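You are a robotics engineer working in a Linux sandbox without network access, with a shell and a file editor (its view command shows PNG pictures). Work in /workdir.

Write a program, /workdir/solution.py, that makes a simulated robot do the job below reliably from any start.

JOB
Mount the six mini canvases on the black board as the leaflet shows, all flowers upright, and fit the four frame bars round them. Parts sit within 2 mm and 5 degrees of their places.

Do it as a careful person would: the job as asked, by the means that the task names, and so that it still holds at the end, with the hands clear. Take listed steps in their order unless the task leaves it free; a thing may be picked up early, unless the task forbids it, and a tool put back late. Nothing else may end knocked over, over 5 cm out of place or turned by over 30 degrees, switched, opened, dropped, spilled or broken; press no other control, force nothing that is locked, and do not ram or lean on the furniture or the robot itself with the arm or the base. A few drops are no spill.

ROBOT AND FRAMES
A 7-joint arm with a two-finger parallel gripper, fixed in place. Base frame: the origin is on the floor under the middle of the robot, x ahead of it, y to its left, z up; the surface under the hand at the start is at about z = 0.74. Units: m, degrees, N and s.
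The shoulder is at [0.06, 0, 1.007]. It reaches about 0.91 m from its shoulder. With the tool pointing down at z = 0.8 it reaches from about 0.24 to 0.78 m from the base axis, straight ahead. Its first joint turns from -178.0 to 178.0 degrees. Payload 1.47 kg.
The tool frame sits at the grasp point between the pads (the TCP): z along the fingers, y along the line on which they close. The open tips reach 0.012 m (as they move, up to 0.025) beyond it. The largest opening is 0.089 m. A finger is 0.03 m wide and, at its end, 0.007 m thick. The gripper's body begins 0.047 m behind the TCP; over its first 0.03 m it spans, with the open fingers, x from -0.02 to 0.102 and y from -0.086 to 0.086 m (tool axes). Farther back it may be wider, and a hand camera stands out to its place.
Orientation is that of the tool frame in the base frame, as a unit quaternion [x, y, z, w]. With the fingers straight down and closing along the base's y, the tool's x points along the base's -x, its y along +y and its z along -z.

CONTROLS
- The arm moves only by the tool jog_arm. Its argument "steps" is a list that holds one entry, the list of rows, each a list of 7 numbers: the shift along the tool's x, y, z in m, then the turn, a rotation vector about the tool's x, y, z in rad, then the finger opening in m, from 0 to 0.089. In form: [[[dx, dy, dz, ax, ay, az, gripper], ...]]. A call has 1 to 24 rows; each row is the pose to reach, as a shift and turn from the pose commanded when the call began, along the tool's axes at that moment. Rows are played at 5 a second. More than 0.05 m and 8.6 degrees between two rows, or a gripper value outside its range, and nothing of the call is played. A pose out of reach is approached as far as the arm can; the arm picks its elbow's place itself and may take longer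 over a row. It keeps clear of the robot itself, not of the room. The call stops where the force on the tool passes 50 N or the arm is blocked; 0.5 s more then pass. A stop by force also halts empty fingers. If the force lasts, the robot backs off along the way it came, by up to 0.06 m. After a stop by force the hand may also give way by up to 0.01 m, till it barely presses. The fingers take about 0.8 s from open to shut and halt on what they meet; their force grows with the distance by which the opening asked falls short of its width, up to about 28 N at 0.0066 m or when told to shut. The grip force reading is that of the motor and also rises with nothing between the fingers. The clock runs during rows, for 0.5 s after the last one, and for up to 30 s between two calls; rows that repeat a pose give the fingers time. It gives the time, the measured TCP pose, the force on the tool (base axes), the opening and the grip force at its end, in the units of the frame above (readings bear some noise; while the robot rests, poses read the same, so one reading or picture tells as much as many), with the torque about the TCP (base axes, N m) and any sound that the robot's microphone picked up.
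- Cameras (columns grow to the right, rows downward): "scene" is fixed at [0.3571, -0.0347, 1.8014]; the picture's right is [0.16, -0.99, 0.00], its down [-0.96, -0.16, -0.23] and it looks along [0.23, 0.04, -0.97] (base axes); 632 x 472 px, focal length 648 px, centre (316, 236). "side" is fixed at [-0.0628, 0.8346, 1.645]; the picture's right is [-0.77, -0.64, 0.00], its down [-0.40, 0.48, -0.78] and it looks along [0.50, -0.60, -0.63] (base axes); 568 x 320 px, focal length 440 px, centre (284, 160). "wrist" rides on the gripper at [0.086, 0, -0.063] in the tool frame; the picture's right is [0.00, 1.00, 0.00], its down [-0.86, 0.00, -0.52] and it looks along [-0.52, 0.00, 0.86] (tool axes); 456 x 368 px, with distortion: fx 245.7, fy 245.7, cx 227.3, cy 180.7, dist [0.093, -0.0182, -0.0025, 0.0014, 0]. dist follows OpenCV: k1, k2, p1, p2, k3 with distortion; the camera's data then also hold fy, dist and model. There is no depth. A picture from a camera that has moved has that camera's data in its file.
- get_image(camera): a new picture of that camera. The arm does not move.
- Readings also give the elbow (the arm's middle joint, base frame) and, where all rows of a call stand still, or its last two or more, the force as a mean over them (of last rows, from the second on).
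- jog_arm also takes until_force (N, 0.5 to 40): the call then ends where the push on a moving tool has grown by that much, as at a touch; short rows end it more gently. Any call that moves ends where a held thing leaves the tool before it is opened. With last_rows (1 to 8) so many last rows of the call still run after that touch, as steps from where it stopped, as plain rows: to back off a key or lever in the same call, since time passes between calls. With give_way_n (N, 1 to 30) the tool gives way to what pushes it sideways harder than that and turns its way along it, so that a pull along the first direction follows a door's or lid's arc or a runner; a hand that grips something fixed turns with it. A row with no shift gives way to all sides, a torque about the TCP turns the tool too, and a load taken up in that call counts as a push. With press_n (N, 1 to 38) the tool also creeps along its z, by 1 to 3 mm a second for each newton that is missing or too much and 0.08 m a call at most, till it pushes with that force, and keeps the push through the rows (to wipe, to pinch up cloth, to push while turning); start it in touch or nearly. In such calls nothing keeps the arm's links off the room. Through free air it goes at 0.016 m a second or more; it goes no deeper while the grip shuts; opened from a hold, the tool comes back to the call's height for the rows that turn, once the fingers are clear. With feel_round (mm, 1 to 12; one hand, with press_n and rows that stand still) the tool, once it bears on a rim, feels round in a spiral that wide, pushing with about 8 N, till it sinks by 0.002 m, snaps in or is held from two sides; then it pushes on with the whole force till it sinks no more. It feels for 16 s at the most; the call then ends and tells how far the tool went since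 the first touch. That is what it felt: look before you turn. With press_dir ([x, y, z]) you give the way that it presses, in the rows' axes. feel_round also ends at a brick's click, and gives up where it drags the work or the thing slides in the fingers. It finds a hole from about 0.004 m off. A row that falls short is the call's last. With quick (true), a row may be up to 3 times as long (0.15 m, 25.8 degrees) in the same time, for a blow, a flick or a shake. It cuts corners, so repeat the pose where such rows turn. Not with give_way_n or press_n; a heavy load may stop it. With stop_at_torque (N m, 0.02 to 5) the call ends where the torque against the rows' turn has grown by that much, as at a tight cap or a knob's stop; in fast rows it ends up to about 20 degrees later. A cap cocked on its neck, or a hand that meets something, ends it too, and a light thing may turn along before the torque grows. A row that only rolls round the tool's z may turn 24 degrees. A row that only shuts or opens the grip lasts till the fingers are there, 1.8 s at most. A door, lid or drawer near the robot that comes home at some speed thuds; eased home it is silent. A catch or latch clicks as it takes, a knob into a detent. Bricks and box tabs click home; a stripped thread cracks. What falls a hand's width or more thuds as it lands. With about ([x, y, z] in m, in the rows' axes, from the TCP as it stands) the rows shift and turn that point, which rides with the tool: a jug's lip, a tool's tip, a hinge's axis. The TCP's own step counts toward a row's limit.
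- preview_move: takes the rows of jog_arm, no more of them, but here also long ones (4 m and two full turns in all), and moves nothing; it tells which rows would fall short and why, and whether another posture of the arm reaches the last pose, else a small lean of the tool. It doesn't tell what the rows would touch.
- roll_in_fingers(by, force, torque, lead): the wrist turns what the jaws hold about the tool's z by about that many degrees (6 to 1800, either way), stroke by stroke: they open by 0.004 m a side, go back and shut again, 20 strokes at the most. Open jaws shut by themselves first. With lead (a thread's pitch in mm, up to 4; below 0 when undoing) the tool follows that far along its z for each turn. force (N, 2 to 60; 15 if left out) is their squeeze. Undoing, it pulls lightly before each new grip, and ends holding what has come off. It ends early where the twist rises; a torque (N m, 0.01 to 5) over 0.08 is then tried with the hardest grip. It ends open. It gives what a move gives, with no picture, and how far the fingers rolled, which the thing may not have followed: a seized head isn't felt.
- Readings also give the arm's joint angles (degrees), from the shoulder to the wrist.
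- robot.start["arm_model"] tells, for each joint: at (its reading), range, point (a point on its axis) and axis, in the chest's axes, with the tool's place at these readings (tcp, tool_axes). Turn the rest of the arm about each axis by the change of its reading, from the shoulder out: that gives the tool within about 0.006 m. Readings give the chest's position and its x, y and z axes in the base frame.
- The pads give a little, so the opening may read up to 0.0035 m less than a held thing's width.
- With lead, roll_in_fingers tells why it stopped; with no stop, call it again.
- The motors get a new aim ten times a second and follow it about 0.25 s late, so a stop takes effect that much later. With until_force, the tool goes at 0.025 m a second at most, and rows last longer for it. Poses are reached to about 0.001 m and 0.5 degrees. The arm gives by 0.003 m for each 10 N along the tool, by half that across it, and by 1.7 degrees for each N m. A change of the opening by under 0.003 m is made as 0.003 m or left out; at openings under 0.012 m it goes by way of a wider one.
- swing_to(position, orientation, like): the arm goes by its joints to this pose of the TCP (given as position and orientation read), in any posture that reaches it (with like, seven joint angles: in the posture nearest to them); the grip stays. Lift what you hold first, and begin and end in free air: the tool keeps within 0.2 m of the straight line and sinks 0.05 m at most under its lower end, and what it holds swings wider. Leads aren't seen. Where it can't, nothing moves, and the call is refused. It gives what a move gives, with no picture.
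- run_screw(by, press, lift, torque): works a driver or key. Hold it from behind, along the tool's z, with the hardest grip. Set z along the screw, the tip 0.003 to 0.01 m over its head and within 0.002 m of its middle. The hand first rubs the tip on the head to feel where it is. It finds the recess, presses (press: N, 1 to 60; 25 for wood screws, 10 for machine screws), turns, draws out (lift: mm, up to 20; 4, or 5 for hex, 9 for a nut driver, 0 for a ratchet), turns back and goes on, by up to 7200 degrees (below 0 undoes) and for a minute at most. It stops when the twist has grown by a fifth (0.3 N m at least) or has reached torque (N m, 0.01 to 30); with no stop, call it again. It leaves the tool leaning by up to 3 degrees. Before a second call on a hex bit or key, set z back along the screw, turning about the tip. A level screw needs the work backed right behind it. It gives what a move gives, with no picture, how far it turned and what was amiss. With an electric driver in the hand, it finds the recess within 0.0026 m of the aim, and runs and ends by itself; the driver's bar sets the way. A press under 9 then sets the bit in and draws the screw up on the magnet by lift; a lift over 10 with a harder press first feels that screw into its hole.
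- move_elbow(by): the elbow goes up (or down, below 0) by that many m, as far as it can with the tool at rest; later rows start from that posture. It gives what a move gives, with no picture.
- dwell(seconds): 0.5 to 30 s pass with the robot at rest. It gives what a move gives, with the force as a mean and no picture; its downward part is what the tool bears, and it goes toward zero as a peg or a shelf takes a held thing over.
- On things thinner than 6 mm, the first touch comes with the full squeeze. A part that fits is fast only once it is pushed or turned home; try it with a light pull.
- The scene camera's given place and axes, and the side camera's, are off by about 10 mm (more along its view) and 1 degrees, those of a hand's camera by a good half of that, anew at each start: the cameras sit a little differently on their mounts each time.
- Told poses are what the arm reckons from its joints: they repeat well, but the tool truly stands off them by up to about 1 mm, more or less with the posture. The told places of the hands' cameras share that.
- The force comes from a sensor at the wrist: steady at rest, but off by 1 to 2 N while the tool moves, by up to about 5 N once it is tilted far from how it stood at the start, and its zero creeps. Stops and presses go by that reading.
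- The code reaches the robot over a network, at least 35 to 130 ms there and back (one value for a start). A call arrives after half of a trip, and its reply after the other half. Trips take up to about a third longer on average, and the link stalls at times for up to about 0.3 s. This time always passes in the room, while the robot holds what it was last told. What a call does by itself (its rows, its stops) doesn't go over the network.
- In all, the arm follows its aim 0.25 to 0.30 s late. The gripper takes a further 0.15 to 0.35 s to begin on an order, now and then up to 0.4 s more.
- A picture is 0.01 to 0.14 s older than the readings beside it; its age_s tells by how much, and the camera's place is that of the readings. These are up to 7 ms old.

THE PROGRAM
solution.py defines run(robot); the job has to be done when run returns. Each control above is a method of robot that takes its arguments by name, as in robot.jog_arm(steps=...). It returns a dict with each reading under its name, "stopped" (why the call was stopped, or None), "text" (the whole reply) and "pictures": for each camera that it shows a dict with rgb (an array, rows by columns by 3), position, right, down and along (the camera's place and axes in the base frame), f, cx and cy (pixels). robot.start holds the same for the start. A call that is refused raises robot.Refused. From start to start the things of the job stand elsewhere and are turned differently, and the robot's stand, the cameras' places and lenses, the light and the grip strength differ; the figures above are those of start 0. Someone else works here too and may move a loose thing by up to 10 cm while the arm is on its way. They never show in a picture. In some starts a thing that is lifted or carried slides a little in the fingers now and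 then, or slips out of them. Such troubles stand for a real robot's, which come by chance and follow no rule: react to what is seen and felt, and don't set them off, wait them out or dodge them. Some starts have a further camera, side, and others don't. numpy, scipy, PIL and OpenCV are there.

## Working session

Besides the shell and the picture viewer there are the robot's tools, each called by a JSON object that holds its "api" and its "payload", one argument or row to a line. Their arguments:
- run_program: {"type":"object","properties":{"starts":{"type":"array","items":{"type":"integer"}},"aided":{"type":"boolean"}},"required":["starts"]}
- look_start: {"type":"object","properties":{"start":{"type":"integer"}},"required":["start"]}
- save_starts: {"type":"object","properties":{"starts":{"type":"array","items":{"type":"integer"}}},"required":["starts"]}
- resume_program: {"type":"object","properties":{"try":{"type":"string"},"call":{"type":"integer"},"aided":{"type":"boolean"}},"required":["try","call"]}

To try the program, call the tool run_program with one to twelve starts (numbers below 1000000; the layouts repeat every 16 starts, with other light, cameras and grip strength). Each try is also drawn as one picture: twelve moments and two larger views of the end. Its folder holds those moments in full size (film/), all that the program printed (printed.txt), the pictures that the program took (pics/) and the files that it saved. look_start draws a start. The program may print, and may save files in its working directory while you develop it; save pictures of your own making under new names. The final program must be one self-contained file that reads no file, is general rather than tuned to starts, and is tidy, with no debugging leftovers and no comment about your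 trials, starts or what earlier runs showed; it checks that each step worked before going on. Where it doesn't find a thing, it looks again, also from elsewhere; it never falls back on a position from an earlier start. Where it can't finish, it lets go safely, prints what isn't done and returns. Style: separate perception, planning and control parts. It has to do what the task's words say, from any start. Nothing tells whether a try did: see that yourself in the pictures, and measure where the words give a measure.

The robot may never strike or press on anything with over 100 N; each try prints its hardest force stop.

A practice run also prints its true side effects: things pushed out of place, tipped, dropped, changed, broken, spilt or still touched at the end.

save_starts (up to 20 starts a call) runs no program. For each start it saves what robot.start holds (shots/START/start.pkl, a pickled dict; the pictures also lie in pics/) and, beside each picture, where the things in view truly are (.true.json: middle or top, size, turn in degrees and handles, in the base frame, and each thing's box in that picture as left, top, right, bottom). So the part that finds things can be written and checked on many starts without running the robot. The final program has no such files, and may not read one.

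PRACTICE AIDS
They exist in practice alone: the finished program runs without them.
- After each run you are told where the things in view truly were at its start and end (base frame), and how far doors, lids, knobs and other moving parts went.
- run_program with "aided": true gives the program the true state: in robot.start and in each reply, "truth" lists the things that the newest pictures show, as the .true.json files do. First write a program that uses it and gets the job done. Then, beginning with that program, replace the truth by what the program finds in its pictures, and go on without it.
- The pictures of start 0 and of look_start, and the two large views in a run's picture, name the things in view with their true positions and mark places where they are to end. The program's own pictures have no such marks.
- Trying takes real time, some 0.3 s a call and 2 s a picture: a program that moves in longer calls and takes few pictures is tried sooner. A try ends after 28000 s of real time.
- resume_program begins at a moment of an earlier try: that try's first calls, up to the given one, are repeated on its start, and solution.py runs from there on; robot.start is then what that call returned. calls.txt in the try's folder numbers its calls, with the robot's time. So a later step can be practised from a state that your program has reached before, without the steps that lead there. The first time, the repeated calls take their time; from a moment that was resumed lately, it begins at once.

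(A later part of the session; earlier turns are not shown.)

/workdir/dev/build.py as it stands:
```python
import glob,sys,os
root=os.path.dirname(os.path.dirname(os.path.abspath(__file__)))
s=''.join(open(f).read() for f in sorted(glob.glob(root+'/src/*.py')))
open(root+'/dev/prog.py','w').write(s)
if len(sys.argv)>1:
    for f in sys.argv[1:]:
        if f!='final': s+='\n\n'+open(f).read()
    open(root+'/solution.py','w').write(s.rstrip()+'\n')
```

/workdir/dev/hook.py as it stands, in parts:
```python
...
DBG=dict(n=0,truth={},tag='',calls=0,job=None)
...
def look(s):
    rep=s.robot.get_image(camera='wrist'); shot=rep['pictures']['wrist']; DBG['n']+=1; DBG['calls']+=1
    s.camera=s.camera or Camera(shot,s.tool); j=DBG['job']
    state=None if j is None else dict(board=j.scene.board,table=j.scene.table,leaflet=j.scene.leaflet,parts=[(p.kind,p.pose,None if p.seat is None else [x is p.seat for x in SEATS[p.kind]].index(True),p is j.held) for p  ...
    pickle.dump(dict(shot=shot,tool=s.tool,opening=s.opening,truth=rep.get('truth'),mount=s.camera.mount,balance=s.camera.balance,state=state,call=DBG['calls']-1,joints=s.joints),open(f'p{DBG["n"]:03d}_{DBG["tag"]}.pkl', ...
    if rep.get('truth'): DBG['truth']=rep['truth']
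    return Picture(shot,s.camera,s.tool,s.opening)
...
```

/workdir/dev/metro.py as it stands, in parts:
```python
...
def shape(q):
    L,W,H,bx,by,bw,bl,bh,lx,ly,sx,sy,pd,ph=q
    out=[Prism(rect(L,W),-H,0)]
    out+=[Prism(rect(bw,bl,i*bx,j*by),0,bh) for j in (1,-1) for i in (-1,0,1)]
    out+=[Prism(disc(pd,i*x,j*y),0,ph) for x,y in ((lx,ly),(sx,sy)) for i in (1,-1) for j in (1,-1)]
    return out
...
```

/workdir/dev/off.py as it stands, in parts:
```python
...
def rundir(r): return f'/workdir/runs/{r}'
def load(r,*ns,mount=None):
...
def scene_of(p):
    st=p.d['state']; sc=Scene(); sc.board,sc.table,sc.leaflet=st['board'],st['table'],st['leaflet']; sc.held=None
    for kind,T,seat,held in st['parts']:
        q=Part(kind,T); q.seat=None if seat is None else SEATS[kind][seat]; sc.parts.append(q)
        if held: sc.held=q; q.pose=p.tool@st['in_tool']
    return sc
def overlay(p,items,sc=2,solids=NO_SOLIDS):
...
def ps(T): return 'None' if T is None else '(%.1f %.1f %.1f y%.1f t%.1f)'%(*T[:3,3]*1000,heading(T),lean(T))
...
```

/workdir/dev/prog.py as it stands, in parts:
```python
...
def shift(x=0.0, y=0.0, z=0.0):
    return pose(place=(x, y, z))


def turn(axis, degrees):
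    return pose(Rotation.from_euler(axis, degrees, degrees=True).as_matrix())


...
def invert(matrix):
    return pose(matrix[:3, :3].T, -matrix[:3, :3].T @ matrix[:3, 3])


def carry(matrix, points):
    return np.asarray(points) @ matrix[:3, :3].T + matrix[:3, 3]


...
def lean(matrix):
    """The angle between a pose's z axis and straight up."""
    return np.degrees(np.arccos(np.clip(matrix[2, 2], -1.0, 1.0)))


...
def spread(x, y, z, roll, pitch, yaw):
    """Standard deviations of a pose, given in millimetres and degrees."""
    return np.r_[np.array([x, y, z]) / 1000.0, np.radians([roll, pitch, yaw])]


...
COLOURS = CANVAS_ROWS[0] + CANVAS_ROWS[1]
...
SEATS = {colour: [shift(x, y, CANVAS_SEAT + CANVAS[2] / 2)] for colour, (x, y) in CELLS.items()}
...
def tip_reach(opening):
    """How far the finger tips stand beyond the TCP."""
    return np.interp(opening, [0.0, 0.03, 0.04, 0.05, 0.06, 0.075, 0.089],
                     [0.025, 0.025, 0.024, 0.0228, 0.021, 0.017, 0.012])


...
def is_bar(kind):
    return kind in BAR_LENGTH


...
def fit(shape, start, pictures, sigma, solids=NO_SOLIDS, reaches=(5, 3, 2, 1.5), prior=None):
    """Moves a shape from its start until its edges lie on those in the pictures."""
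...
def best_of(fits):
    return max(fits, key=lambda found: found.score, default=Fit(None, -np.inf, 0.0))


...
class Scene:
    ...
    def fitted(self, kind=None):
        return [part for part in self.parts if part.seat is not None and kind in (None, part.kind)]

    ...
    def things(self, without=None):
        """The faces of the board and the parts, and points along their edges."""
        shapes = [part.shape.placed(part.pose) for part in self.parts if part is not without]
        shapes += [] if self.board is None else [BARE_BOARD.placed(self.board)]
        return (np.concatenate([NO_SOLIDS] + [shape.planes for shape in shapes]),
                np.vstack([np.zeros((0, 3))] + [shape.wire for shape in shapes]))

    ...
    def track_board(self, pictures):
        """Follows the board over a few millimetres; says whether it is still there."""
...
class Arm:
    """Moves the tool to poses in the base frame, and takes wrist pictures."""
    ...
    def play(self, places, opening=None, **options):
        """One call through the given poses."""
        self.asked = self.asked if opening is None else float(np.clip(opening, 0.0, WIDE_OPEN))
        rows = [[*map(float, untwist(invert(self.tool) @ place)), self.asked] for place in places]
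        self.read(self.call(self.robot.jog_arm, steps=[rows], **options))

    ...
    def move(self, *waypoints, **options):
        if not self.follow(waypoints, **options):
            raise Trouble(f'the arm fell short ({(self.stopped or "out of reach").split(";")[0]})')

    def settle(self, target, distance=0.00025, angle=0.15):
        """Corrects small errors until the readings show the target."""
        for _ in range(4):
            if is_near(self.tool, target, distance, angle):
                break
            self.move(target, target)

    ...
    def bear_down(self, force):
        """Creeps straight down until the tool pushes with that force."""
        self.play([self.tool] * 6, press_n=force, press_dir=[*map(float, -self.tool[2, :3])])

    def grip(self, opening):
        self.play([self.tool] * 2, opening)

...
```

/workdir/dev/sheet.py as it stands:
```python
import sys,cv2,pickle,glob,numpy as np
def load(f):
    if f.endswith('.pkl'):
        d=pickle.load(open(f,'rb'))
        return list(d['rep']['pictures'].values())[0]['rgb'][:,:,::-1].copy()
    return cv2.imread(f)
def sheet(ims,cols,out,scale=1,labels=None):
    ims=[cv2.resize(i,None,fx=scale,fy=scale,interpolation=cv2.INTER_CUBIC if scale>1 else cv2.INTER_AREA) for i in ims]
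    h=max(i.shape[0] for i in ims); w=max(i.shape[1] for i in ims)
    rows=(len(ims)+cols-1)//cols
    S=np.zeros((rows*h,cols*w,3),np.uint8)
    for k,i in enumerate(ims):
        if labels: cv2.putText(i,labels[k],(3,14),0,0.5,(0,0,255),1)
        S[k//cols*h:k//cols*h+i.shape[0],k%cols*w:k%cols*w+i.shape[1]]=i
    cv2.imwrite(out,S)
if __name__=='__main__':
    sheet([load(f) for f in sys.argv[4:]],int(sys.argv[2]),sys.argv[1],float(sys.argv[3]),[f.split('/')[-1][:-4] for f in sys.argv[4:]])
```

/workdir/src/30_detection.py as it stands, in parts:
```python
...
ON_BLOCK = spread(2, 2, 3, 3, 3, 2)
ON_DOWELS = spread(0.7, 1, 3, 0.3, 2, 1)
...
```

```bash
cd /workdir/dev; python3 - <<'E'
from off import *
P=load('017_start6',46,50,51,52,53,57,58)
for p in P:
    print(p.n,[(t['name'][:6],t['centre'],t['yaw'],t['tilt']) for t in p.truth if t['name'][:6] in('orange','yellow','backin')], ps(p.tool))
sheet([overlay(p,[],1.4) for p in P[:4]+P[5:]],3,'/workdir/view/a.png')
E
```

```text
46 [('backin', [0.677, -0.053, 0.753], -91.0, 0), ('yellow', [0.583, 0.231, 0.753], 82.0, 0), ('orange', [0.634, -0.052, 0.765], -91.0, 0)] (633.3 -51.8 842.0 y-1.0 t179.5)
50 [('backin', [0.677, -0.053, 0.753], -91.0, 0), ('yellow', [0.633, -0.117, 0.804], -92.0, 1), ('orange', [0.634, -0.052, 0.765], -91.0, 0)] (633.1 -117.2 822.8 y-1.8 t179.8)
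51 [('backin', [0.677, -0.053, 0.753], -91.0, 0), ('yellow', [0.631, -0.118, 0.779], -92.0, 0), ('orange', [0.634, -0.052, 0.765], -91.0, 0)] (632.2 -117.6 797.9 y-1.8 t179.4)
52 [('backin', [0.677, -0.053, 0.753], -91.0, 0), ('yellow', [0.633, -0.118, 0.765], -91.0, 0), ('orange', [0.635, -0.051, 0.767], -91.0, 10)] (632.2 -117.5 841.6 y-1.4 t179.3)
53 [('backin', [0.677, -0.053, 0.753], -91.0, 0), ('yellow', [0.633, -0.118, 0.765], -91.0, 0), ('orange', [0.635, -0.051, 0.767], -91.0, 10)] (641.9 -50.1 936.0 y-4.5 t160.3)
57 [('backin', [0.677, -0.053, 0.753], -91.0, 0), ('yellow', [0.633, -0.118, 0.765], -91.0, 0), ('orange', [0.635, -0.051, 0.767], -91.0, 10)] (664.0 -49.6 860.5 y-5.1 t163.2)
58 [('backin', [0.677, -0.053, 0.753], -91.0, 0), ('yellow', [0.633, -0.118, 0.765], -91.0, 0), ('orange', [0.635, -0.051, 0.767], -91.0, 10)] (522.9 -46.7 859.4 y-4.3 t163.4)
```

View /workdir/view/a.png

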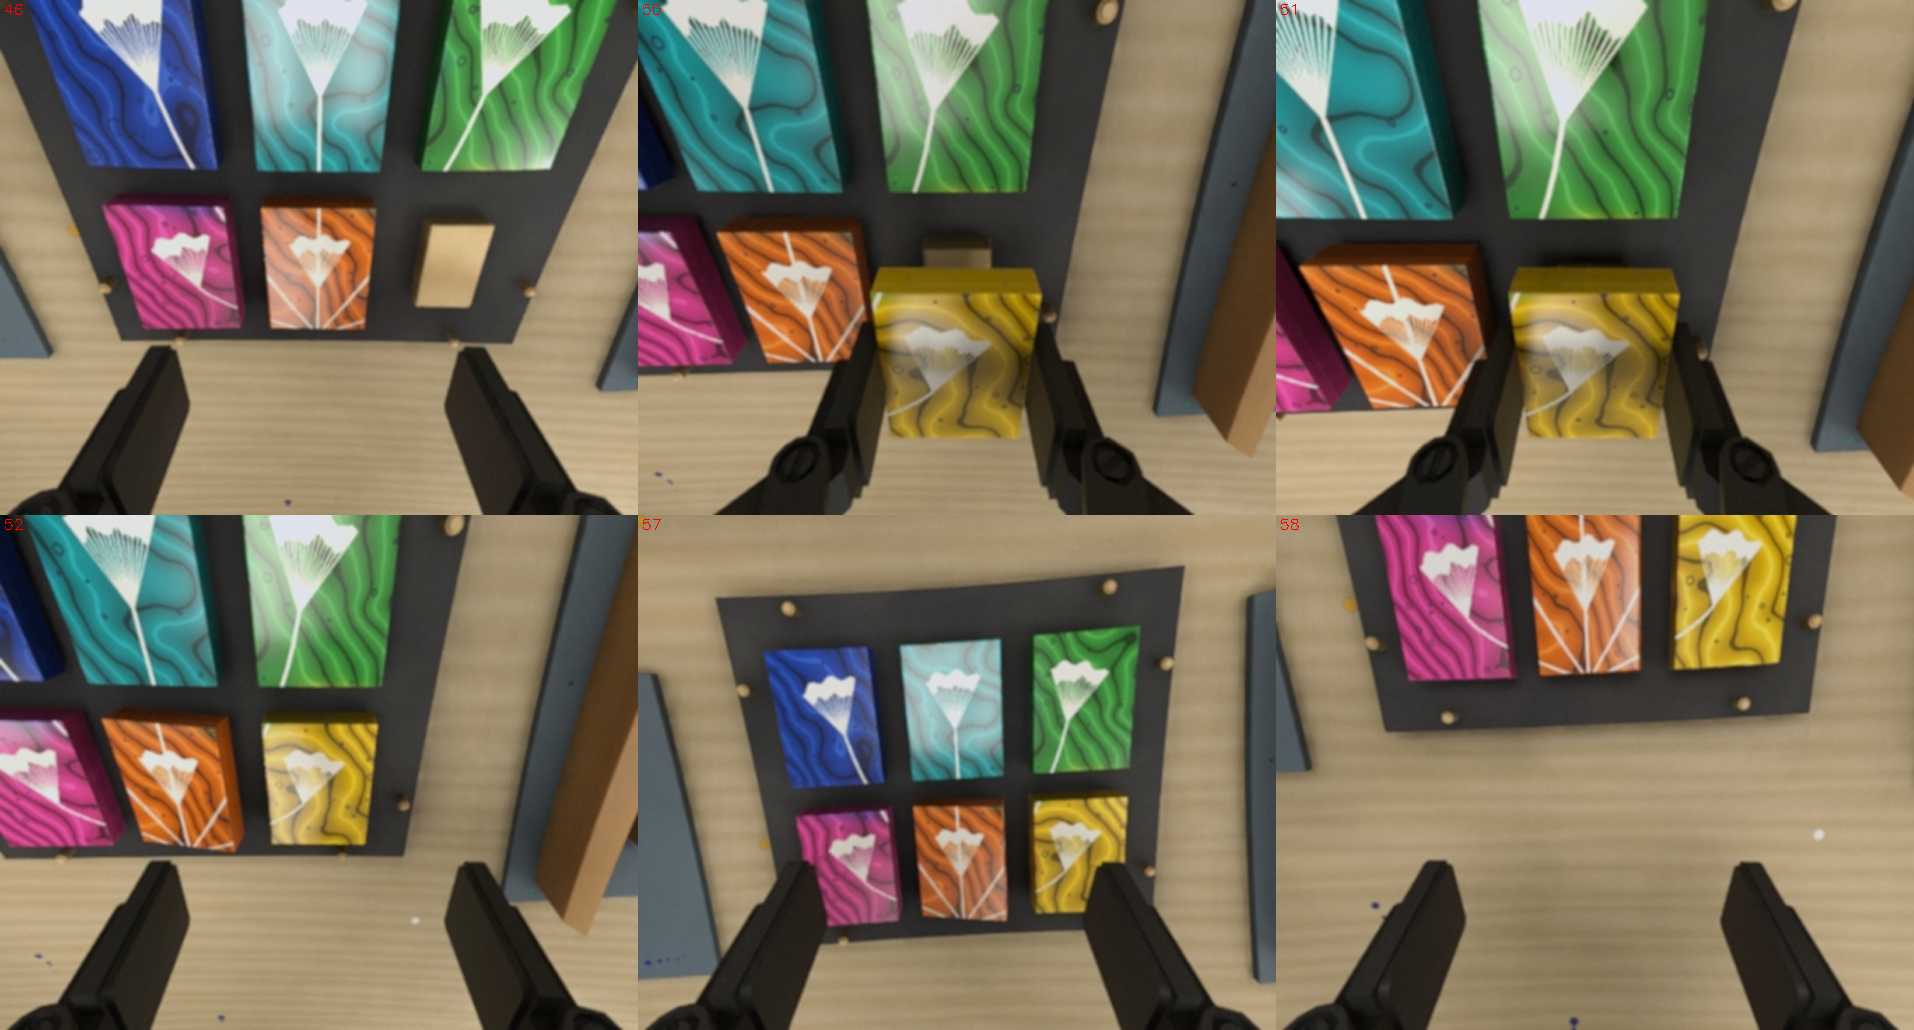

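```bash
cd /workdir/runs/017_start6; ls | head -20; sed -n 226,245p calls.txt | cut -c1-330
```

```text
calls.txt
film
film.png
log.txt
p001_.pkl
p002_calibrate.pkl
p003_calibrate.pkl
p004_calibrate.pkl
p005_calibrate.pkl
p006_calibrate.pkl
p007_calibrate.pkl
p008_survey.pkl
p009_survey.pkl
p010_survey.pkl
p011_survey.pkl
p012_survey.pkl
p013_survey.pkl
p014_survey.pkl
p015_examine.pkl
p016_examine.pkl
226 392.4 s jog_arm
227 392.5 s get_image
228 394.0 s jog_arm
229 394.1 s get_image
230 395.0 s jog_arm
231 396.0 s jog_arm
232 397.0 s jog_arm
233 398.0 s jog_arm
234 399.0 s jog_arm
235 401.2 s jog_arm
236 403.0 s jog_arm
237 404.4 s jog_arm
238 405.8 s jog_arm
239 406.8 s jog_arm
240 406.9 s get_image
241 409.1 s jog_arm
242 409.2 s get_image
243 411.0 s jog_arm
244 411.1 s get_image
245 412.9 s jog_arm
```

```bash
cd /workdir/dev; cat > x5.py <<'E'
def run(robot):
    arm=Arm(robot); arm.asked=0.0395
    def show(t):
        p=arm.look(); print(t,'open %.1f'%(arm.opening*1e3),ps(arm.tool),arm.force,[(x['centre'],x['yaw'],x['tilt']) for x in DBG['truth'] if x['name'][:6] in('orange',)])
    show('start')
    arm.bear_down(4); show('bear')
    arm.grip(arm.opening+.005); show('open')
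    for k in range(5):
        arm.move(shift(z=0.005) @ arm.tool, pace=0.008); show('up')
E
python3 build.py hook.py x5.py
```

```text
(no output)
```

{"api": "resume_program", "payload": {
  "try": "017_start6",
  "call": 235,
  "aided": true
}}

```text
start 6: the program ran to its end; ended at 410 s after 15 calls; force stops 0; side effects: none; picture: runs/018_start6/film.png
truly, at the start (base frame, m): backing board middle [0.678, -0.053, 0.753], turned -91.0 degrees; blue mini canvas middle [0.689, 0.21, 0.753], turned -171.0 degrees; teal mini canvas middle [0.555, 0.136, 0.753], turned 130.0 degrees; green mini canvas middle [0.712, 0.315, 0.753], turned -95.0 degrees; yellow mini canvas middle [0.583, 0.231, 0.753], turned 82.0 degrees; orange mini canvas middle [0.612, 0.32, 0.753], turned 85.0 degrees; pink mini canvas middle [0.762, 0.119, 0.751], turned 70.0 degrees; long frame bar middle [0.643, -0.254, 0.761], turned -173.0 degrees; short frame bar middle [0.675, -0.287, 0.761], turned -173.0 degrees; long frame bar middle [0.655, -0.353, 0.761], turned 7.0 degrees; short frame bar middle [0.661, -0.403, 0.761], turned 7.0 degrees; frame bar board middle [0.652, -0.328, 0.743], turned -83.0 degrees; red painting t-shirt middle [0.606, -0.578, 0.775], its own corners (two of the hem, then the upper outer ends) [[0.547, -0.603, 0.741], [0.597, -0.556, 0.741], [0.712, -0.589, 0.741], [0.631, -0.618, 0.741]], the middle of its top edge [0.622, -0.6, 0.817], 17% lying open
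truly, at the end (base frame, m): backing board middle [0.677, -0.053, 0.753], turned -91.0 degrees; blue mini canvas middle [0.722, 0.012, 0.765], turned -91.0 degrees; teal mini canvas middle [0.72, -0.054, 0.765], turned -91.0 degrees; green mini canvas middle [0.719, -0.12, 0.765], turned -91.0 degrees; yellow mini canvas middle [0.633, -0.118, 0.765], turned -92.0 degrees; orange mini canvas middle [0.634, -0.052, 0.765], turned -91.0 degrees; pink mini canvas middle [0.635, 0.014, 0.765], turned -91.0 degrees; long frame bar middle [0.643, -0.254, 0.761], turned -173.0 degrees; short frame bar middle [0.675, -0.287, 0.761], turned -173.0 degrees; long frame bar middle [0.655, -0.353, 0.761], turned 7.0 degrees; short frame bar middle [0.661, -0.403, 0.761], turned 7.0 degrees; frame bar board middle [0.652, -0.328, 0.743], turned -83.0 degrees; float frame leaflet middle [0.932, -0.012, 0.873], turned -90.0 degrees; mini canvas board middle [0.658, 0.237, 0.743], turned -93.0 degrees
start open 50.0 (633.4 -117.8 783.9 y-1.7 t179.4) [0.5 0.2 3.1] [([0.634, -0.052, 0.765], -91.0, 0)]
bear open 50.0 (633.4 -117.8 783.9 y-1.8 t179.4) [-0.5  0.2  4.9] [([0.634, -0.052, 0.765], -91.0, 0)]
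open open 55.3 (633.2 -118.1 783.8 y-1.8 t179.5) [-0.6 -0.2 -0.3] [([0.634, -0.052, 0.765], -91.0, 0)]
up open 55.3 (632.5 -117.8 785.8 y-1.8 t179.5) [ 0.2 -0.2 -0.5] [([0.634, -0.052, 0.766], -91.0, 3)]
up open 55.3 (632.5 -118.0 791.0 y-1.7 t178.9) [ 0.1  0.6 -0.2] [([0.634, -0.052, 0.765], -91.0, 0)]
up open 55.3 (632.4 -117.9 795.8 y-1.7 t178.9) [-0.4  0.5 -0.3] [([0.634, -0.052, 0.765], -91.0, 0)]
up open 55.3 (632.5 -117.9 801.0 y-1.7 t178.9) [ 0.   0.4 -0.3] [([0.634, -0.052, 0.765], -91.0, 0)]
up open 55.3 (632.0 -117.9 806.1 y-1.7 t178.9) [-0.1  0.6 -0.3] [([0.634, -0.052, 0.765], -91.0, 0)]
```

```bash
cd /workdir/dev; cat > x5.py <<'E'
def run(robot):
    arm=Arm(robot); arm.asked=0.0395
    def show(t):
        p=arm.look(); print(t,'o%.1f'%(arm.opening*1e3),(arm.tool[:3,3]*1e3).round(1),arm.force,*[(x['centre'][1:],x['tilt']) for x in DBG['truth'] if x['name'][:6] in('orange','backin')])
    T=arm.tool.copy()
    arm.grip(arm.opening+.003); show('open')
    for k in range(3): arm.play([arm.tool]); show('stay')
    for k in range(3): arm.play([shift(z=.001)@arm.tool]*2); show('+1')
    for d in (4,7,10):
        arm.grip(.053); arm.move(shift(z=.015)@T); arm.settle(shift(z=.010-d/1000)@T)
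        for o in (56,59,62,65):
            arm.grip(o/1000); show(f'd{d}')
            if abs(arm.force[1])>1.2: break
E
python3 build.py hook.py x5.py
```

```text
(no output)
```

{"api": "resume_program", "payload": {
  "try": "017_start6",
  "call": 235,
  "aided": true
}}

```text
start 6: the program ran to its end; ended at 439 s after 50 calls; force stops 0; side effects: ff orange is still touched; picture: runs/019_start6/film.png
truly, at the start (base frame, m): backing board middle [0.678, -0.053, 0.753], turned -91.0 degrees; blue mini canvas middle [0.689, 0.21, 0.753], turned -171.0 degrees; teal mini canvas middle [0.555, 0.136, 0.753], turned 130.0 degrees; green mini canvas middle [0.712, 0.315, 0.753], turned -95.0 degrees; yellow mini canvas middle [0.583, 0.231, 0.753], turned 82.0 degrees; orange mini canvas middle [0.612, 0.32, 0.753], turned 85.0 degrees; pink mini canvas middle [0.762, 0.119, 0.751], turned 70.0 degrees; long frame bar middle [0.643, -0.254, 0.761], turned -173.0 degrees; short frame bar middle [0.675, -0.287, 0.761], turned -173.0 degrees; long frame bar middle [0.655, -0.353, 0.761], turned 7.0 degrees; short frame bar middle [0.661, -0.403, 0.761], turned 7.0 degrees; frame bar board middle [0.652, -0.328, 0.743], turned -83.0 degrees; red painting t-shirt middle [0.606, -0.578, 0.775], its own corners (two of the hem, then the upper outer ends) [[0.547, -0.603, 0.741], [0.597, -0.556, 0.741], [0.712, -0.589, 0.741], [0.631, -0.618, 0.741]], the middle of its top edge [0.622, -0.6, 0.817], 17% lying open
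truly, at the end (base frame, m): backing board middle [0.677, -0.053, 0.753], turned -91.0 degrees; blue mini canvas middle [0.722, 0.012, 0.765], turned -91.0 degrees; teal mini canvas middle [0.72, -0.054, 0.765], turned -91.0 degrees; green mini canvas middle [0.719, -0.12, 0.765], turned -91.0 degrees; yellow mini canvas middle [0.633, -0.118, 0.765], turned -91.0 degrees; orange mini canvas middle [0.634, -0.052, 0.765], turned -91.0 degrees; pink mini canvas middle [0.635, 0.014, 0.765], turned -91.0 degrees; long frame bar middle [0.643, -0.254, 0.761], turned -173.0 degrees; short frame bar middle [0.675, -0.287, 0.761], turned -173.0 degrees; long frame bar middle [0.655, -0.353, 0.761], turned 7.0 degrees; short frame bar middle [0.661, -0.403, 0.761], turned 7.0 degrees; frame bar board middle [0.652, -0.328, 0.743], turned -83.0 degrees; float frame leaflet middle [0.932, -0.012, 0.873], turned -90.0 degrees; mini canvas board middle [0.658, 0.237, 0.743], turned -93.0 degrees
open o53.2 [ 632.1 -117.5  781.3] [-0.3  0.5  0.2] ([-0.053, 0.753], 0) ([-0.052, 0.765], 0)
stay o53.2 [ 632.2 -117.5  781.4] [-0.3  0.4  0. ] ([-0.053, 0.753], 0) ([-0.052, 0.765], 0)
stay o53.2 [ 632.2 -117.5  781.4] [-0.4  0.4  0. ] ([-0.053, 0.753], 0) ([-0.052, 0.765], 0)
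stay o53.2 [ 632.2 -117.5  781.4] [-0.3  0.5  0. ] ([-0.053, 0.753], 0) ([-0.052, 0.765], 0)
+1 o53.2 [ 632.  -117.8  782.4] [-0.2  0.4  0. ] ([-0.053, 0.753], 0) ([-0.052, 0.765], 0)
+1 o53.2 [ 632.1 -117.8  783.5] [-0.4  0.5 -0.3] ([-0.053, 0.753], 0) ([-0.052, 0.765], 0)
+1 o53.2 [ 632.2 -117.7  784.6] [-0.2  0.4 -0.3] ([-0.053, 0.753], 0) ([-0.052, 0.765], 0)
d4 o56.4 [ 633.5 -118.   789.8] [-0.2  0.7 -0.2] ([-0.053, 0.753], 0) ([-0.052, 0.765], 0)
d4 o59.2 [ 633.5 -118.   789.8] [ 0.   0.5 -0.3] ([-0.053, 0.753], 0) ([-0.052, 0.765], 0)
d4 o62.4 [ 633.5 -118.   789.8] [-0.2  0.5 -0.3] ([-0.053, 0.753], 0) ([-0.052, 0.765], 0)
d4 o65.3 [ 633.5 -118.   789.8] [-0.2  0.4 -0.2] ([-0.053, 0.753], 0) ([-0.052, 0.765], 0)
d7 o56.4 [ 633.4 -117.9  787.6] [-0.3  0.3 -0.5] ([-0.053, 0.753], 0) ([-0.052, 0.765], 0)
d7 o59.2 [ 633.4 -117.8  787.6] [-0.3  0.5 -0.3] ([-0.053, 0.753], 0) ([-0.052, 0.765], 0)
d7 o62.4 [ 633.4 -117.8  787.6] [-0.3  0.4 -0.3] ([-0.053, 0.753], 0) ([-0.052, 0.765], 0)
d7 o65.3 [ 633.4 -117.8  787.6] [-0.2  0.5 -0.4] ([-0.053, 0.753], 0) ([-0.052, 0.765], 0)
d10 o55.9 [ 633.5 -118.3  783.8] [-0.5 -1.7 -0.2] ([-0.053, 0.753], 0) ([-0.052, 0.765], 0)
```

```bash
cd /workdir/dev; cat > x5.py <<'E'
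def run(robot):
    arm=Arm(robot); arm.asked=0.0395
    def show(t):
        p=arm.look(); o=[x for x in DBG['truth'] if x['name'][:6]=='orange'][0]
        print(t,'o%.1f'%(arm.opening*1e3),'y%.1f'%(arm.tool[1,3]*1e3),'depth %.1f'%((.7717-arm.tool[2,3]+tip_reach(arm.opening))*1e3),arm.force[1:],o['centre'][1:],o['tilt']); return o['tilt']
    T=arm.tool.copy()
    arm.play([shift(z=.0015)@arm.tool]*2,arm.opening+.003); show('open')
    for o in (57,61,66):
        arm.move(shift(z=.008)@T); arm.grip(o/1000)
        for d in (6,7,8,9,10,11,12):
            arm.settle(shift(z=.7717-d/1000+tip_reach(arm.opening)-T[2,3])@T)
            if show(f'd{d}') or abs(arm.force[1])>1.2: break
    arm.move(shift(z=.03)@T)
E
python3 build.py hook.py x5.py
```

```text
(no output)
```

{"api": "resume_program", "payload": {
  "try": "017_start6",
  "call": 235,
  "aided": true
}}

```text
start 6: the program ran to its end; ended at 447 s after 54 calls; force stops 0; side effects: none; picture: runs/020_start6/film.png
truly, at the start (base frame, m): backing board middle [0.678, -0.053, 0.753], turned -91.0 degrees; blue mini canvas middle [0.689, 0.21, 0.753], turned -171.0 degrees; teal mini canvas middle [0.555, 0.136, 0.753], turned 130.0 degrees; green mini canvas middle [0.712, 0.315, 0.753], turned -95.0 degrees; yellow mini canvas middle [0.583, 0.231, 0.753], turned 82.0 degrees; orange mini canvas middle [0.612, 0.32, 0.753], turned 85.0 degrees; pink mini canvas middle [0.762, 0.119, 0.751], turned 70.0 degrees; long frame bar middle [0.643, -0.254, 0.761], turned -173.0 degrees; short frame bar middle [0.675, -0.287, 0.761], turned -173.0 degrees; long frame bar middle [0.655, -0.353, 0.761], turned 7.0 degrees; short frame bar middle [0.661, -0.403, 0.761], turned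 7.0 degrees; frame bar board middle [0.652, -0.328, 0.743], turned -83.0 degrees; red painting t-shirt middle [0.606, -0.578, 0.775], its own corners (two of the hem, then the upper outer ends) [[0.547, -0.603, 0.741], [0.597, -0.556, 0.741], [0.712, -0.589, 0.741], [0.631, -0.618, 0.741]], the middle of its top edge [0.622, -0.6, 0.817], 17% lying open
truly, at the end (base frame, m): backing board middle [0.677, -0.053, 0.753], turned -91.0 degrees; blue mini canvas middle [0.722, 0.012, 0.765], turned -91.0 degrees; teal mini canvas middle [0.72, -0.054, 0.765], turned -91.0 degrees; green mini canvas middle [0.719, -0.12, 0.765], turned -91.0 degrees; yellow mini canvas middle [0.632, -0.118, 0.765], turned -91.0 degrees; orange mini canvas middle [0.634, -0.052, 0.765], turned -91.0 degrees; pink mini canvas middle [0.635, 0.014, 0.765], turned -91.0 degrees; long frame bar middle [0.643, -0.254, 0.761], turned -173.0 degrees; short frame bar middle [0.675, -0.287, 0.761], turned -173.0 degrees; long frame bar middle [0.655, -0.353, 0.761], turned 7.0 degrees; short frame bar middle [0.661, -0.403, 0.761], turned 7.0 degrees; frame bar board middle [0.652, -0.328, 0.743], turned -83.0 degrees; float frame leaflet middle [0.932, -0.012, 0.873], turned -90.0 degrees; mini canvas board middle [0.658, 0.237, 0.743], turned -93.0 degrees
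open o53.2 y-117.3 depth 10.6 [0.6 0.1] [-0.052, 0.765] 0
d6 o57.1 y-117.9 depth 5.9 [ 0.6 -0.1] [-0.052, 0.765] 0
d7 o57.1 y-118.1 depth 7.4 [ 0.5 -0.4] [-0.052, 0.765] 0
d8 o57.1 y-117.8 depth 8.4 [0.6 0. ] [-0.052, 0.766] 5
d6 o61.2 y-117.5 depth 5.7 [ 0.4 -0.3] [-0.052, 0.765] 0
d7 o61.2 y-117.4 depth 7.3 [ 0.5 -0.2] [-0.052, 0.765] 0
d8 o61.2 y-117.0 depth 8.0 [0.2 0.2] [-0.052, 0.766] 6
d6 o66.0 y-117.6 depth 6.7 [-0.4  0.2] [-0.052, 0.765] 0
d7 o66.0 y-117.6 depth 6.7 [-0.4 -0.4] [-0.052, 0.765] 0
d8 o66.5 y-118.0 depth 7.9 [-0.8  3.8] [-0.052, 0.766] 3
```

```bash
cd /workdir/runs; python3 - <<'E'
import glob,re
n=0
for f in sorted(glob.glob('01[1-7]*/log.txt')):
    cur=None; first=False
    for l in open(f):
        if l.startswith('pick'): cur=l.split()[-1]; first=True; n+=1
        if 'held sup' in l:
            v=[float(x) for x in re.findall(r'-?\d+\.\d*',l)]
            if max(map(abs,v[1:4]))>2.2 or max(map(abs,v[4:7]))>2.5: print(f[:-8],cur,'first' if first else 'later',v[:7])
            first=False
        if 'held thing left' in l and 'stop ' in l: print(f[:-8],cur,'DROP',l[-48:].strip())
print(n)
E
```

```text
011_start1 blue DROP easured on [648.1 -41.2 817.3] [-0.1 -0.2  0.1]
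011_start1 blue first [0.88, 0.11, -1.67, -7.13, -11.48, 0.14, 0.9]
011_start1 pink first [0.97, 0.12, 0.0, -4.41, 2.64, -0.02, 0.05]
011_start1 long DROP red one [ 627.  -102.5  846.2] [-0.7 -0.5  0. ]
012_start1 blue first [0.94, -0.03, 0.56, -2.65, 0.12, -0.01, -0.04]
012_start1 green later [1.0, 0.02, -0.23, -4.07, 0.58, 0.01, 0.0]
012_start1 long first [0.95, -0.02, -0.23, -2.55, -0.02, -1.86, -0.18]
012_start1 long later [0.98, 0.44, -0.13, -2.63, -0.07, -1.8, 0.12]
012_start1 short later [0.91, 1.18, 0.24, 0.64, 0.04, -4.45, -0.24]
012_start1 short later [0.9, 0.55, 0.03, 0.04, 0.01, -4.52, 0.12]
012_start1 short later [0.71, 2.79, -0.24, -1.37, 0.0, -6.67, 0.31]
012_start1 short later [0.81, 5.22, 0.1, 4.23, -0.01, -7.82, 0.04]
012_start1 short later [0.92, 0.08, 0.02, 1.87, -0.08, -7.95, -0.11]
012_start1 short first [0.7, 3.51, -1.0, -6.78, 0.18, 6.54, 0.57]
012_start10 long first [0.99, -0.32, -0.23, -2.22, -0.05, -0.15, -0.09]
012_start10 short later [0.95, 0.3, 0.16, -0.21, -0.02, -4.53, 0.16]
012_start10 short later [0.99, 0.69, -0.32, 4.13, -0.01, -6.89, -0.28]
012_start10 short later [1.0, 0.15, 0.13, -0.04, 0.03, -4.31, 0.09]
012_start10 short later [1.0, 0.57, 0.04, 0.06, 0.02, -2.88, 0.06]
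012_start10 short later [0.98, -1.09, -0.03, -1.86, -0.06, 7.64, -0.02]
012_start10 short later [1.0, -0.71, -0.02, -1.11, 0.1, 7.97, -0.12]
012_start10 short later [1.0, -0.38, -0.01, 0.08, -0.09, 7.51, -0.04]
012_start10 short later [1.0, 0.74, 0.13, 2.65, -0.11, 8.25, 0.34]
012_start10 short later [0.65, 0.4, -0.73, -3.94, 0.15, 12.14, -0.35]
012_start10 short first [0.94, 8.05, 0.3, 1.77, -0.02, 2.19, -0.26]
012_start10 short later [0.93, 1.53, -0.21, -2.68, -0.02, -7.65, 0.38]
012_start10 short later [0.95, 0.36, 0.17, 0.7, -0.18, -7.57, -0.07]
012_start10 short later [0.96, 0.3, 0.14, -0.94, -0.19, -7.97, -0.11]
012_start10 short later [0.95, -0.12, -0.15, 0.68, -0.01, -8.01, -0.09]
012_start10 short later [0.98, -0.5, 0.13, 1.94, -0.1, -8.53, -0.3]
012_start9 yellow DROP asured one [587.5 230.2 830.8] [-0.2 -0.1  0.5]
012_start9 long DROP asured one [ 655.8 -155.3  845.4] [0.3 0.  0.2]
012_start9 short first [0.93, -0.29, -0.21, -2.58, -0.04, 1.92, -0.25]
012_start9 short DROP asured one [ 627.3 -207.9  845.8] [0.5 0.2 0.6]
012_start9 short later [0.95, 0.61, 0.14, -1.52, -0.06, -7.22, -0.0]
012_start9 short later [0.95, 0.68, 0.09, -0.95, 0.04, -7.46, -0.24]
012_start9 short later [0.95, -0.12, 0.23, 0.71, -0.09, -7.83, 0.09]
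012_start9 short later [0.95, 0.47, 0.12, -0.99, -0.03, -7.21, -0.17]
012_start9 short later [0.95, 0.63, 0.06, -1.08, 0.11, -7.7, -0.06]
012_start9 short later [0.96, -0.26, 0.2, 1.28, -0.09, -7.71, 0.13]
012_start9 short DROP measured one [359.  225.2 848.9] [0.7 0.3 0.9]
012_start9 short DROP measured one [355.4 148.  837.3] [0.8 0.5 0.4]
012_start9 short DROP measured one [334.6 157.7 836.3] [0.5 0.4 0.5]
012_start9 long later [1.0, 0.81, -0.18, 3.31, 0.03, -3.87, -0.15]
012_start9 long later [0.95, -0.05, 0.21, 0.63, -0.03, -2.87, 0.16]
012_start9 long later [0.91, 0.54, -0.17, 1.91, -0.0, -3.52, -0.19]
012_start9 long later [1.0, -0.15, 0.1, 1.23, 0.01, -2.85, 0.18]
012_start9 long later [1.0, -0.86, 0.15, 0.95, 0.03, -2.65, 0.14]
012_start9 long later [0.94, -0.98, 0.03, 0.79, -0.02, -2.54, -0.03]
012_start9 long first [0.83, 0.03, -0.82, -2.34, -0.16, 1.41, 0.35]
012_start9 long later [0.94, 0.73, -0.32, 3.11, 0.02, -3.76, -0.16]
012_start9 long later [0.97, 0.49, 0.04, 2.48, -0.01, -4.63, 0.03]
012_start9 long later [0.96, 0.6, -0.04, 3.96, 0.0, -5.78, 0.03]
012_start9 long later [1.0, 0.35, 0.1, 2.22, 0.03, -4.3, 0.1]
012_start9 long later [1.0, 0.3, 0.07, 1.04, 0.0, -2.87, 0.06]
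012_start9 long DROP asured one [556.5 -32.  826.3] [ 0.  -0.4  0.7]
012_start9 long later [0.9, 0.71, -0.12, 2.3, -0.0, -3.34, -0.13]
012_start9 long later [0.91, 0.48, 0.1, 2.72, -0.02, -3.74, 0.1]
012_start9 long later [0.96, 0.76, -0.06, 4.21, 0.01, -4.3, -0.01]
012_start9 long later [1.0, 1.13, -0.27, 5.45, -0.03, -5.34, -0.2]
012_start9 long later [0.98, 0.16, 0.05, 2.08, 0.03, -2.79, 0.07]
013_start2 teal first [1.0, 0.57, -0.17, -6.48, -0.02, 0.0, -0.27]
013_start3 orange first [0.99, 0.02, 0.4, -3.66, 0.67, 0.0, 0.01]
013_start3 short first [0.96, -1.41, -0.23, -7.57, -0.13, 7.15, -0.03]
013_start3 short DROP asured one [ 658.  -330.6  846.6] [1.  0.5 0.2]
013_start3 short first [0.99, 0.74, -0.49, -3.05, -0.07, -2.34, 0.53]
013_start5 orange first [0.91, -0.69, 0.48, -3.48, -0.19, -0.01, -0.0]
013_start5 short first [0.92, -1.95, 0.04, -4.76, -0.01, 4.33, 0.42]
014_start0 yellow first [1.0, -0.15, 0.58, -3.24, -0.06, 0.0, 0.15]
014_start0 long DROP red one [ 609.  -177.9  811.3] [-0.1  0.1  0. ]
014_start1 blue DROP e measured on [650.3 -40.7 824.6] [0.  0.1 0. ]
014_start1 blue first [0.87, 0.48, 1.41, 4.01, -8.74, -0.04, -0.2]
014_start1 blue later [0.93, 0.19, -0.04, -3.45, 8.49, 0.02, 0.19]
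014_start1 short DROP red one [ 600.6 -327.2  807.7] [-0.5 -0.1  0.4]
014_start13 pink first [0.86, -1.03, -0.31, 0.8, -0.08, 2.75, -0.59]
014_start15 teal first [1.0, 0.05, -0.54, -6.43, -0.21, 0.01, 0.13]
014_start15 pink first [0.86, -0.83, 0.23, -4.4, -0.16, 0.03, -0.18]
014_start15 pink DROP asured one [627.3  61.3 801.6] [ 0.  -0.2 -0.2]
014_start15 orange later [0.99, 0.15, 0.1, -3.5, 0.53, 0.03, 0.52]
014_start15 yellow first [1.0, 0.34, 0.06, -3.24, 0.57, 0.04, 0.24]
014_start15 long DROP ured on [ 650.1 -112.2  847. ] [ 0.3  0.  -0.6]
014_start15 long first [0.97, -0.23, 0.37, -0.43, -0.0, -2.6, -0.05]
014_start15 short DROP red one [ 667.8 -268.7  851.6] [ 0.1  0.  -0.4]
014_start15 short DROP ured on [ 497.6 -309.4  842.2] [ 0.1  0.6 -0.1]
014_start15 short DROP easured on [484.  345.6 838.2] [-0.1  0.9  0.2]
014_start9 orange later [1.0, 0.04, -0.05, -0.78, -3.34, -0.01, 0.12]
014_start9 long first [1.0, 0.62, -0.0, -2.41, -0.13, -4.31, -0.34]
015_start6 short DROP red one [ 374.8 -221.3  776.1] [-1.3  1.   1.3]
015_start6 short DROP asured one [ 380. -201.  776.] [-0.7  0.7  1.8]
015_start6 short DROP red one [ 381.8 -197.2  776. ] [-0.8  0.2  0.3]
016_start4 teal first [1.0, 0.03, -0.49, -4.68, 0.27, 0.01, 0.13]
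016_start4 yellow first [1.0, 0.31, 0.71, -4.2, 0.38, 0.03, 0.05]
016_start4 long DROP easured on [349.5 -33.1 800.4] [-0.1 -0.5  0. ]
017_start2 yellow DROP easured on [574.7 -64.8 829.7] [-0.1 -1.   0.4]
017_start2 short DROP red one [ 511.1 -222.4  850.3] [ 0.2 -0.4  0. ]
017_start4 pink first [1.0, -0.25, 0.32, -7.21, 0.45, 0.02, -0.02]
017_start4 yellow first [1.0, -0.35, 0.59, -2.21, 0.27, 0.04, 0.2]
017_start4 long DROP asured one [575.9 -62.  849.5] [ 0.2 -0.8 -0.6]
017_start4 long DROP red one [ 563.  -152.8  849.7] [ 0.  -0.5 -0.2]
327
```

```bash
cd /workdir/dev; cat > t12.py <<'E'
from off import *
import os,re
def sets():
    for r in sorted(os.listdir('/workdir/runs')):
        if r[:3] not in('013','014','016','017'): continue
        fs=sorted(glob.glob(rundir(r)+'/p*_check_board.pkl')); ns=[int(os.path.basename(f)[1:4]) for f in fs]
        starts=[n for n in ns if n-1 not in ns]
        for n in starts[:2]:
            if n+2 in ns: yield r,[n,n+1,n+2]
def measure(part,place,P,solids,sig,multi):
    starts=[place]+([place@shift(z=.002)@turn(ax,a) for ax,m in (('y',9),('x',6)) for a in (m,-m)] if multi else [])
    return best_of(fit(part.shape,s,P,sig,solids,prior=place,reaches=(3,2,1.5) if multi else (5,3,2,1.5)) for s in starts)
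def desc(f,place,part):
    o=invert(place)@f.pose; rise=(carry(o,part.shape.wire*.75)-part.shape.wire*.75)[:,2].max()
    return (lean(o),rise*1e3,f.support)
if __name__=='__main__':
  res=[]
  for r,ns in [('017_start6',[57,58]),('017_start6',[52])]+list(sets()):
    P=load(r,*ns); sc=scene_of(P[-1]); sc.track_board(P)
    for kind in COLOURS:
        part=[p for p in sc.parts if p.kind==kind][0]; place=sc.board@SEATS[kind][0]; solids=sc.things(without=part)[0]
        t=[t for t in P[-1].truth if t['name'].startswith(kind+' mini')]
        if not t or len(ns)<3 and kind!='orange': continue
        row=[desc(measure(part,place,P,solids,sig,m),place,part) for sig,m in ((ON_BLOCK,0),(ON_BLOCK,1),(spread(2,2,3,6,6,2),1))]
        if t[0]['tilt']>1: print(r,ns,kind,t[0]['tilt'],np.round(row,2).tolist())
        else:
            res.append(row)
            if np.array(row)[:,0].max()>3.5: print(' flat',r,ns,kind,np.round(row,2).tolist())
  res=np.array(res); print(len(res))
  for q in (50,90,99,100): print(q,np.percentile(res[:,:,:2],q,axis=0).round(1).tolist())
E
python3 build.py; time python3 t12.py
```

```text
017_start6 [57, 58] orange 10 [[2.7, 3.02, 0.84], [2.4, 2.64, 0.84], [8.03, 5.98, 0.86]]
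017_start6 [52] orange 10 [[5.2, 2.69, 0.8], [8.56, 5.93, 0.97], [9.29, 6.74, 0.97]]
017_start6 [54, 55, 56] orange 10 [[6.05, 5.63, 0.93], [6.25, 5.69, 0.94], [7.25, 5.94, 0.94]]
203
50 [[1.0, 1.2], [1.1, 1.2], [1.2, 1.3]]
90 [[1.7, 2.1], [1.7, 2.1], [1.9, 2.2]]
99 [[2.0, 2.6], [2.1, 2.6], [2.5, 2.6]]
100 [[2.5, 2.8], [2.5, 2.8], [3.1, 2.8]]
real	1m1.225s
user	1m1.212s
sys	0m0.220s
```

```bash
cd /workdir/dev; cat > t13.py <<'E'
from t12 import *
def measure(part,place,P,solids,multi):
    starts=[place]+([place@shift(z=.004)@turn('y',a) for a in (3,-3)]+[place@shift(z=.008)] if multi else [])
    return best_of(fit(part.shape,s,P,ON_DOWELS,solids,prior=place,reaches=(3,2,1.5) if multi else (5,3,2,1.5)) for s in starts)
res=[]
for r,ns in list(sets()):
    P=load(r,*ns); sc=scene_of(P[-1]); sc.track_board(P)
    for part in sc.fitted():
        if not is_bar(part.kind): continue
        place=sc.board@part.seat; solids=sc.things(without=part)[0]
        row=[desc(measure(part,place,P,solids,m),place,part) for m in (0,1)]
        res.append(row)
        if np.array(row)[:,1].max()>3: print(' flat',r,ns,part.kind,np.round(row,2).tolist())
res=np.array(res); print(len(res))
for q in (0,50,90,99,100): print(q,np.percentile(res,q,axis=0).round(2).tolist())
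E
time python3 t13.py
```

```text
 flat 013_start10 [89, 90, 91] short [[0.06, 3.79, 0.9], [1.19, 4.74, 0.87]]
 flat 014_start0 [86, 87, 88] short [[0.67, 3.03, 0.99], [0.66, 3.06, 0.99]]
 flat 014_start13 [83, 84, 85] long [[0.89, 3.96, 0.94], [0.87, 3.91, 0.95]]
 flat 014_start8 [85, 86, 87] long [[0.39, 5.63, 0.7], [0.38, 5.5, 0.7]]
56
0 [[0.06, -4.24, 0.7], [0.06, -4.23, 0.7]]
50 [[0.27, 0.18, 0.97], [0.29, 0.18, 0.97]]
90 [[0.64, 2.39, 0.99], [0.74, 2.36, 0.99]]
99 [[1.07, 4.71, 1.0], [1.16, 5.08, 1.0]]
100 [[1.17, 5.63, 1.0], [1.19, 5.5, 1.0]]
real	0m16.473s
user	0m16.552s
sys	0m0.172s
```

```bash
cd /workdir/dev
python3 - <<'E'
from off import *
for r,n in (('017_start2',193),('017_start2',203),('017_start2',204)):
    try: p=load(r,n)[0]
    except Exception as e: print(e); continue
    w=p.tool[:3,3]-.247*p.tool[:3,2]; print(ps(p.tool),w,np.hypot(w[0]-.06,w[1]),p.d['joints'])
E
grep -n "^  -> short(3" ../runs/017_start2/log.txt | cut -c1-200
```

```text
(346.1 63.6 816.6 y-90.2 t164.9) [0.28 0.06 1.06] 0.23066365213678336 [-13.2 -30.   41.3 173.9  39.9  19.9  79.9]
(357.6 -1.5 824.1 y-0.2 t165.1) [ 0.42 -0.    1.06] 0.3612483018069468 [ -5.6  -7.2   5.4 149.1   0.8  52.9  -0.7]
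(345.4 63.8 815.7 y-90.1 t165.3) [0.28 0.06 1.05] 0.2313683678473867 [-10.  -28.7  36.4 174.3  34.9  18.9  82.8]
250:  -> short(351.0 -1.0 748.0 y-90.3 t89.9) s0.98 [-1.  -0.  -0.  -0.3 -0.1] open 48.4 w 31.6 pitch 15 cost 0.0 j [ -9. -19.  35. 175.  32.   8.  85.]
264:  -> short(349.6 -0.2 754.9 y-90.0 t0.3) s1.00 [-0.4 -0.2 -0.1  0.   0.3]
267:  -> short(349.6 -0.1 754.8 y-90.0 t0.3) s1.00 [-0.4 -0.1 -0.2  0.   0.3] open 31.6 w 16.1 pitch 0 cost 0.0 j [ -14.  -15.    1.  164.    1.   31. -103.]
287:  -> short(341.7 72.7 747.4 y-78.0 t90.3) s0.99 [-0.3  0.7 -0.6 -0.   0.3] open 48.4 w 31.6 pitch 15 cost 0.0 j [  5. -18.  36. 175.  26.   7.  93.]
```

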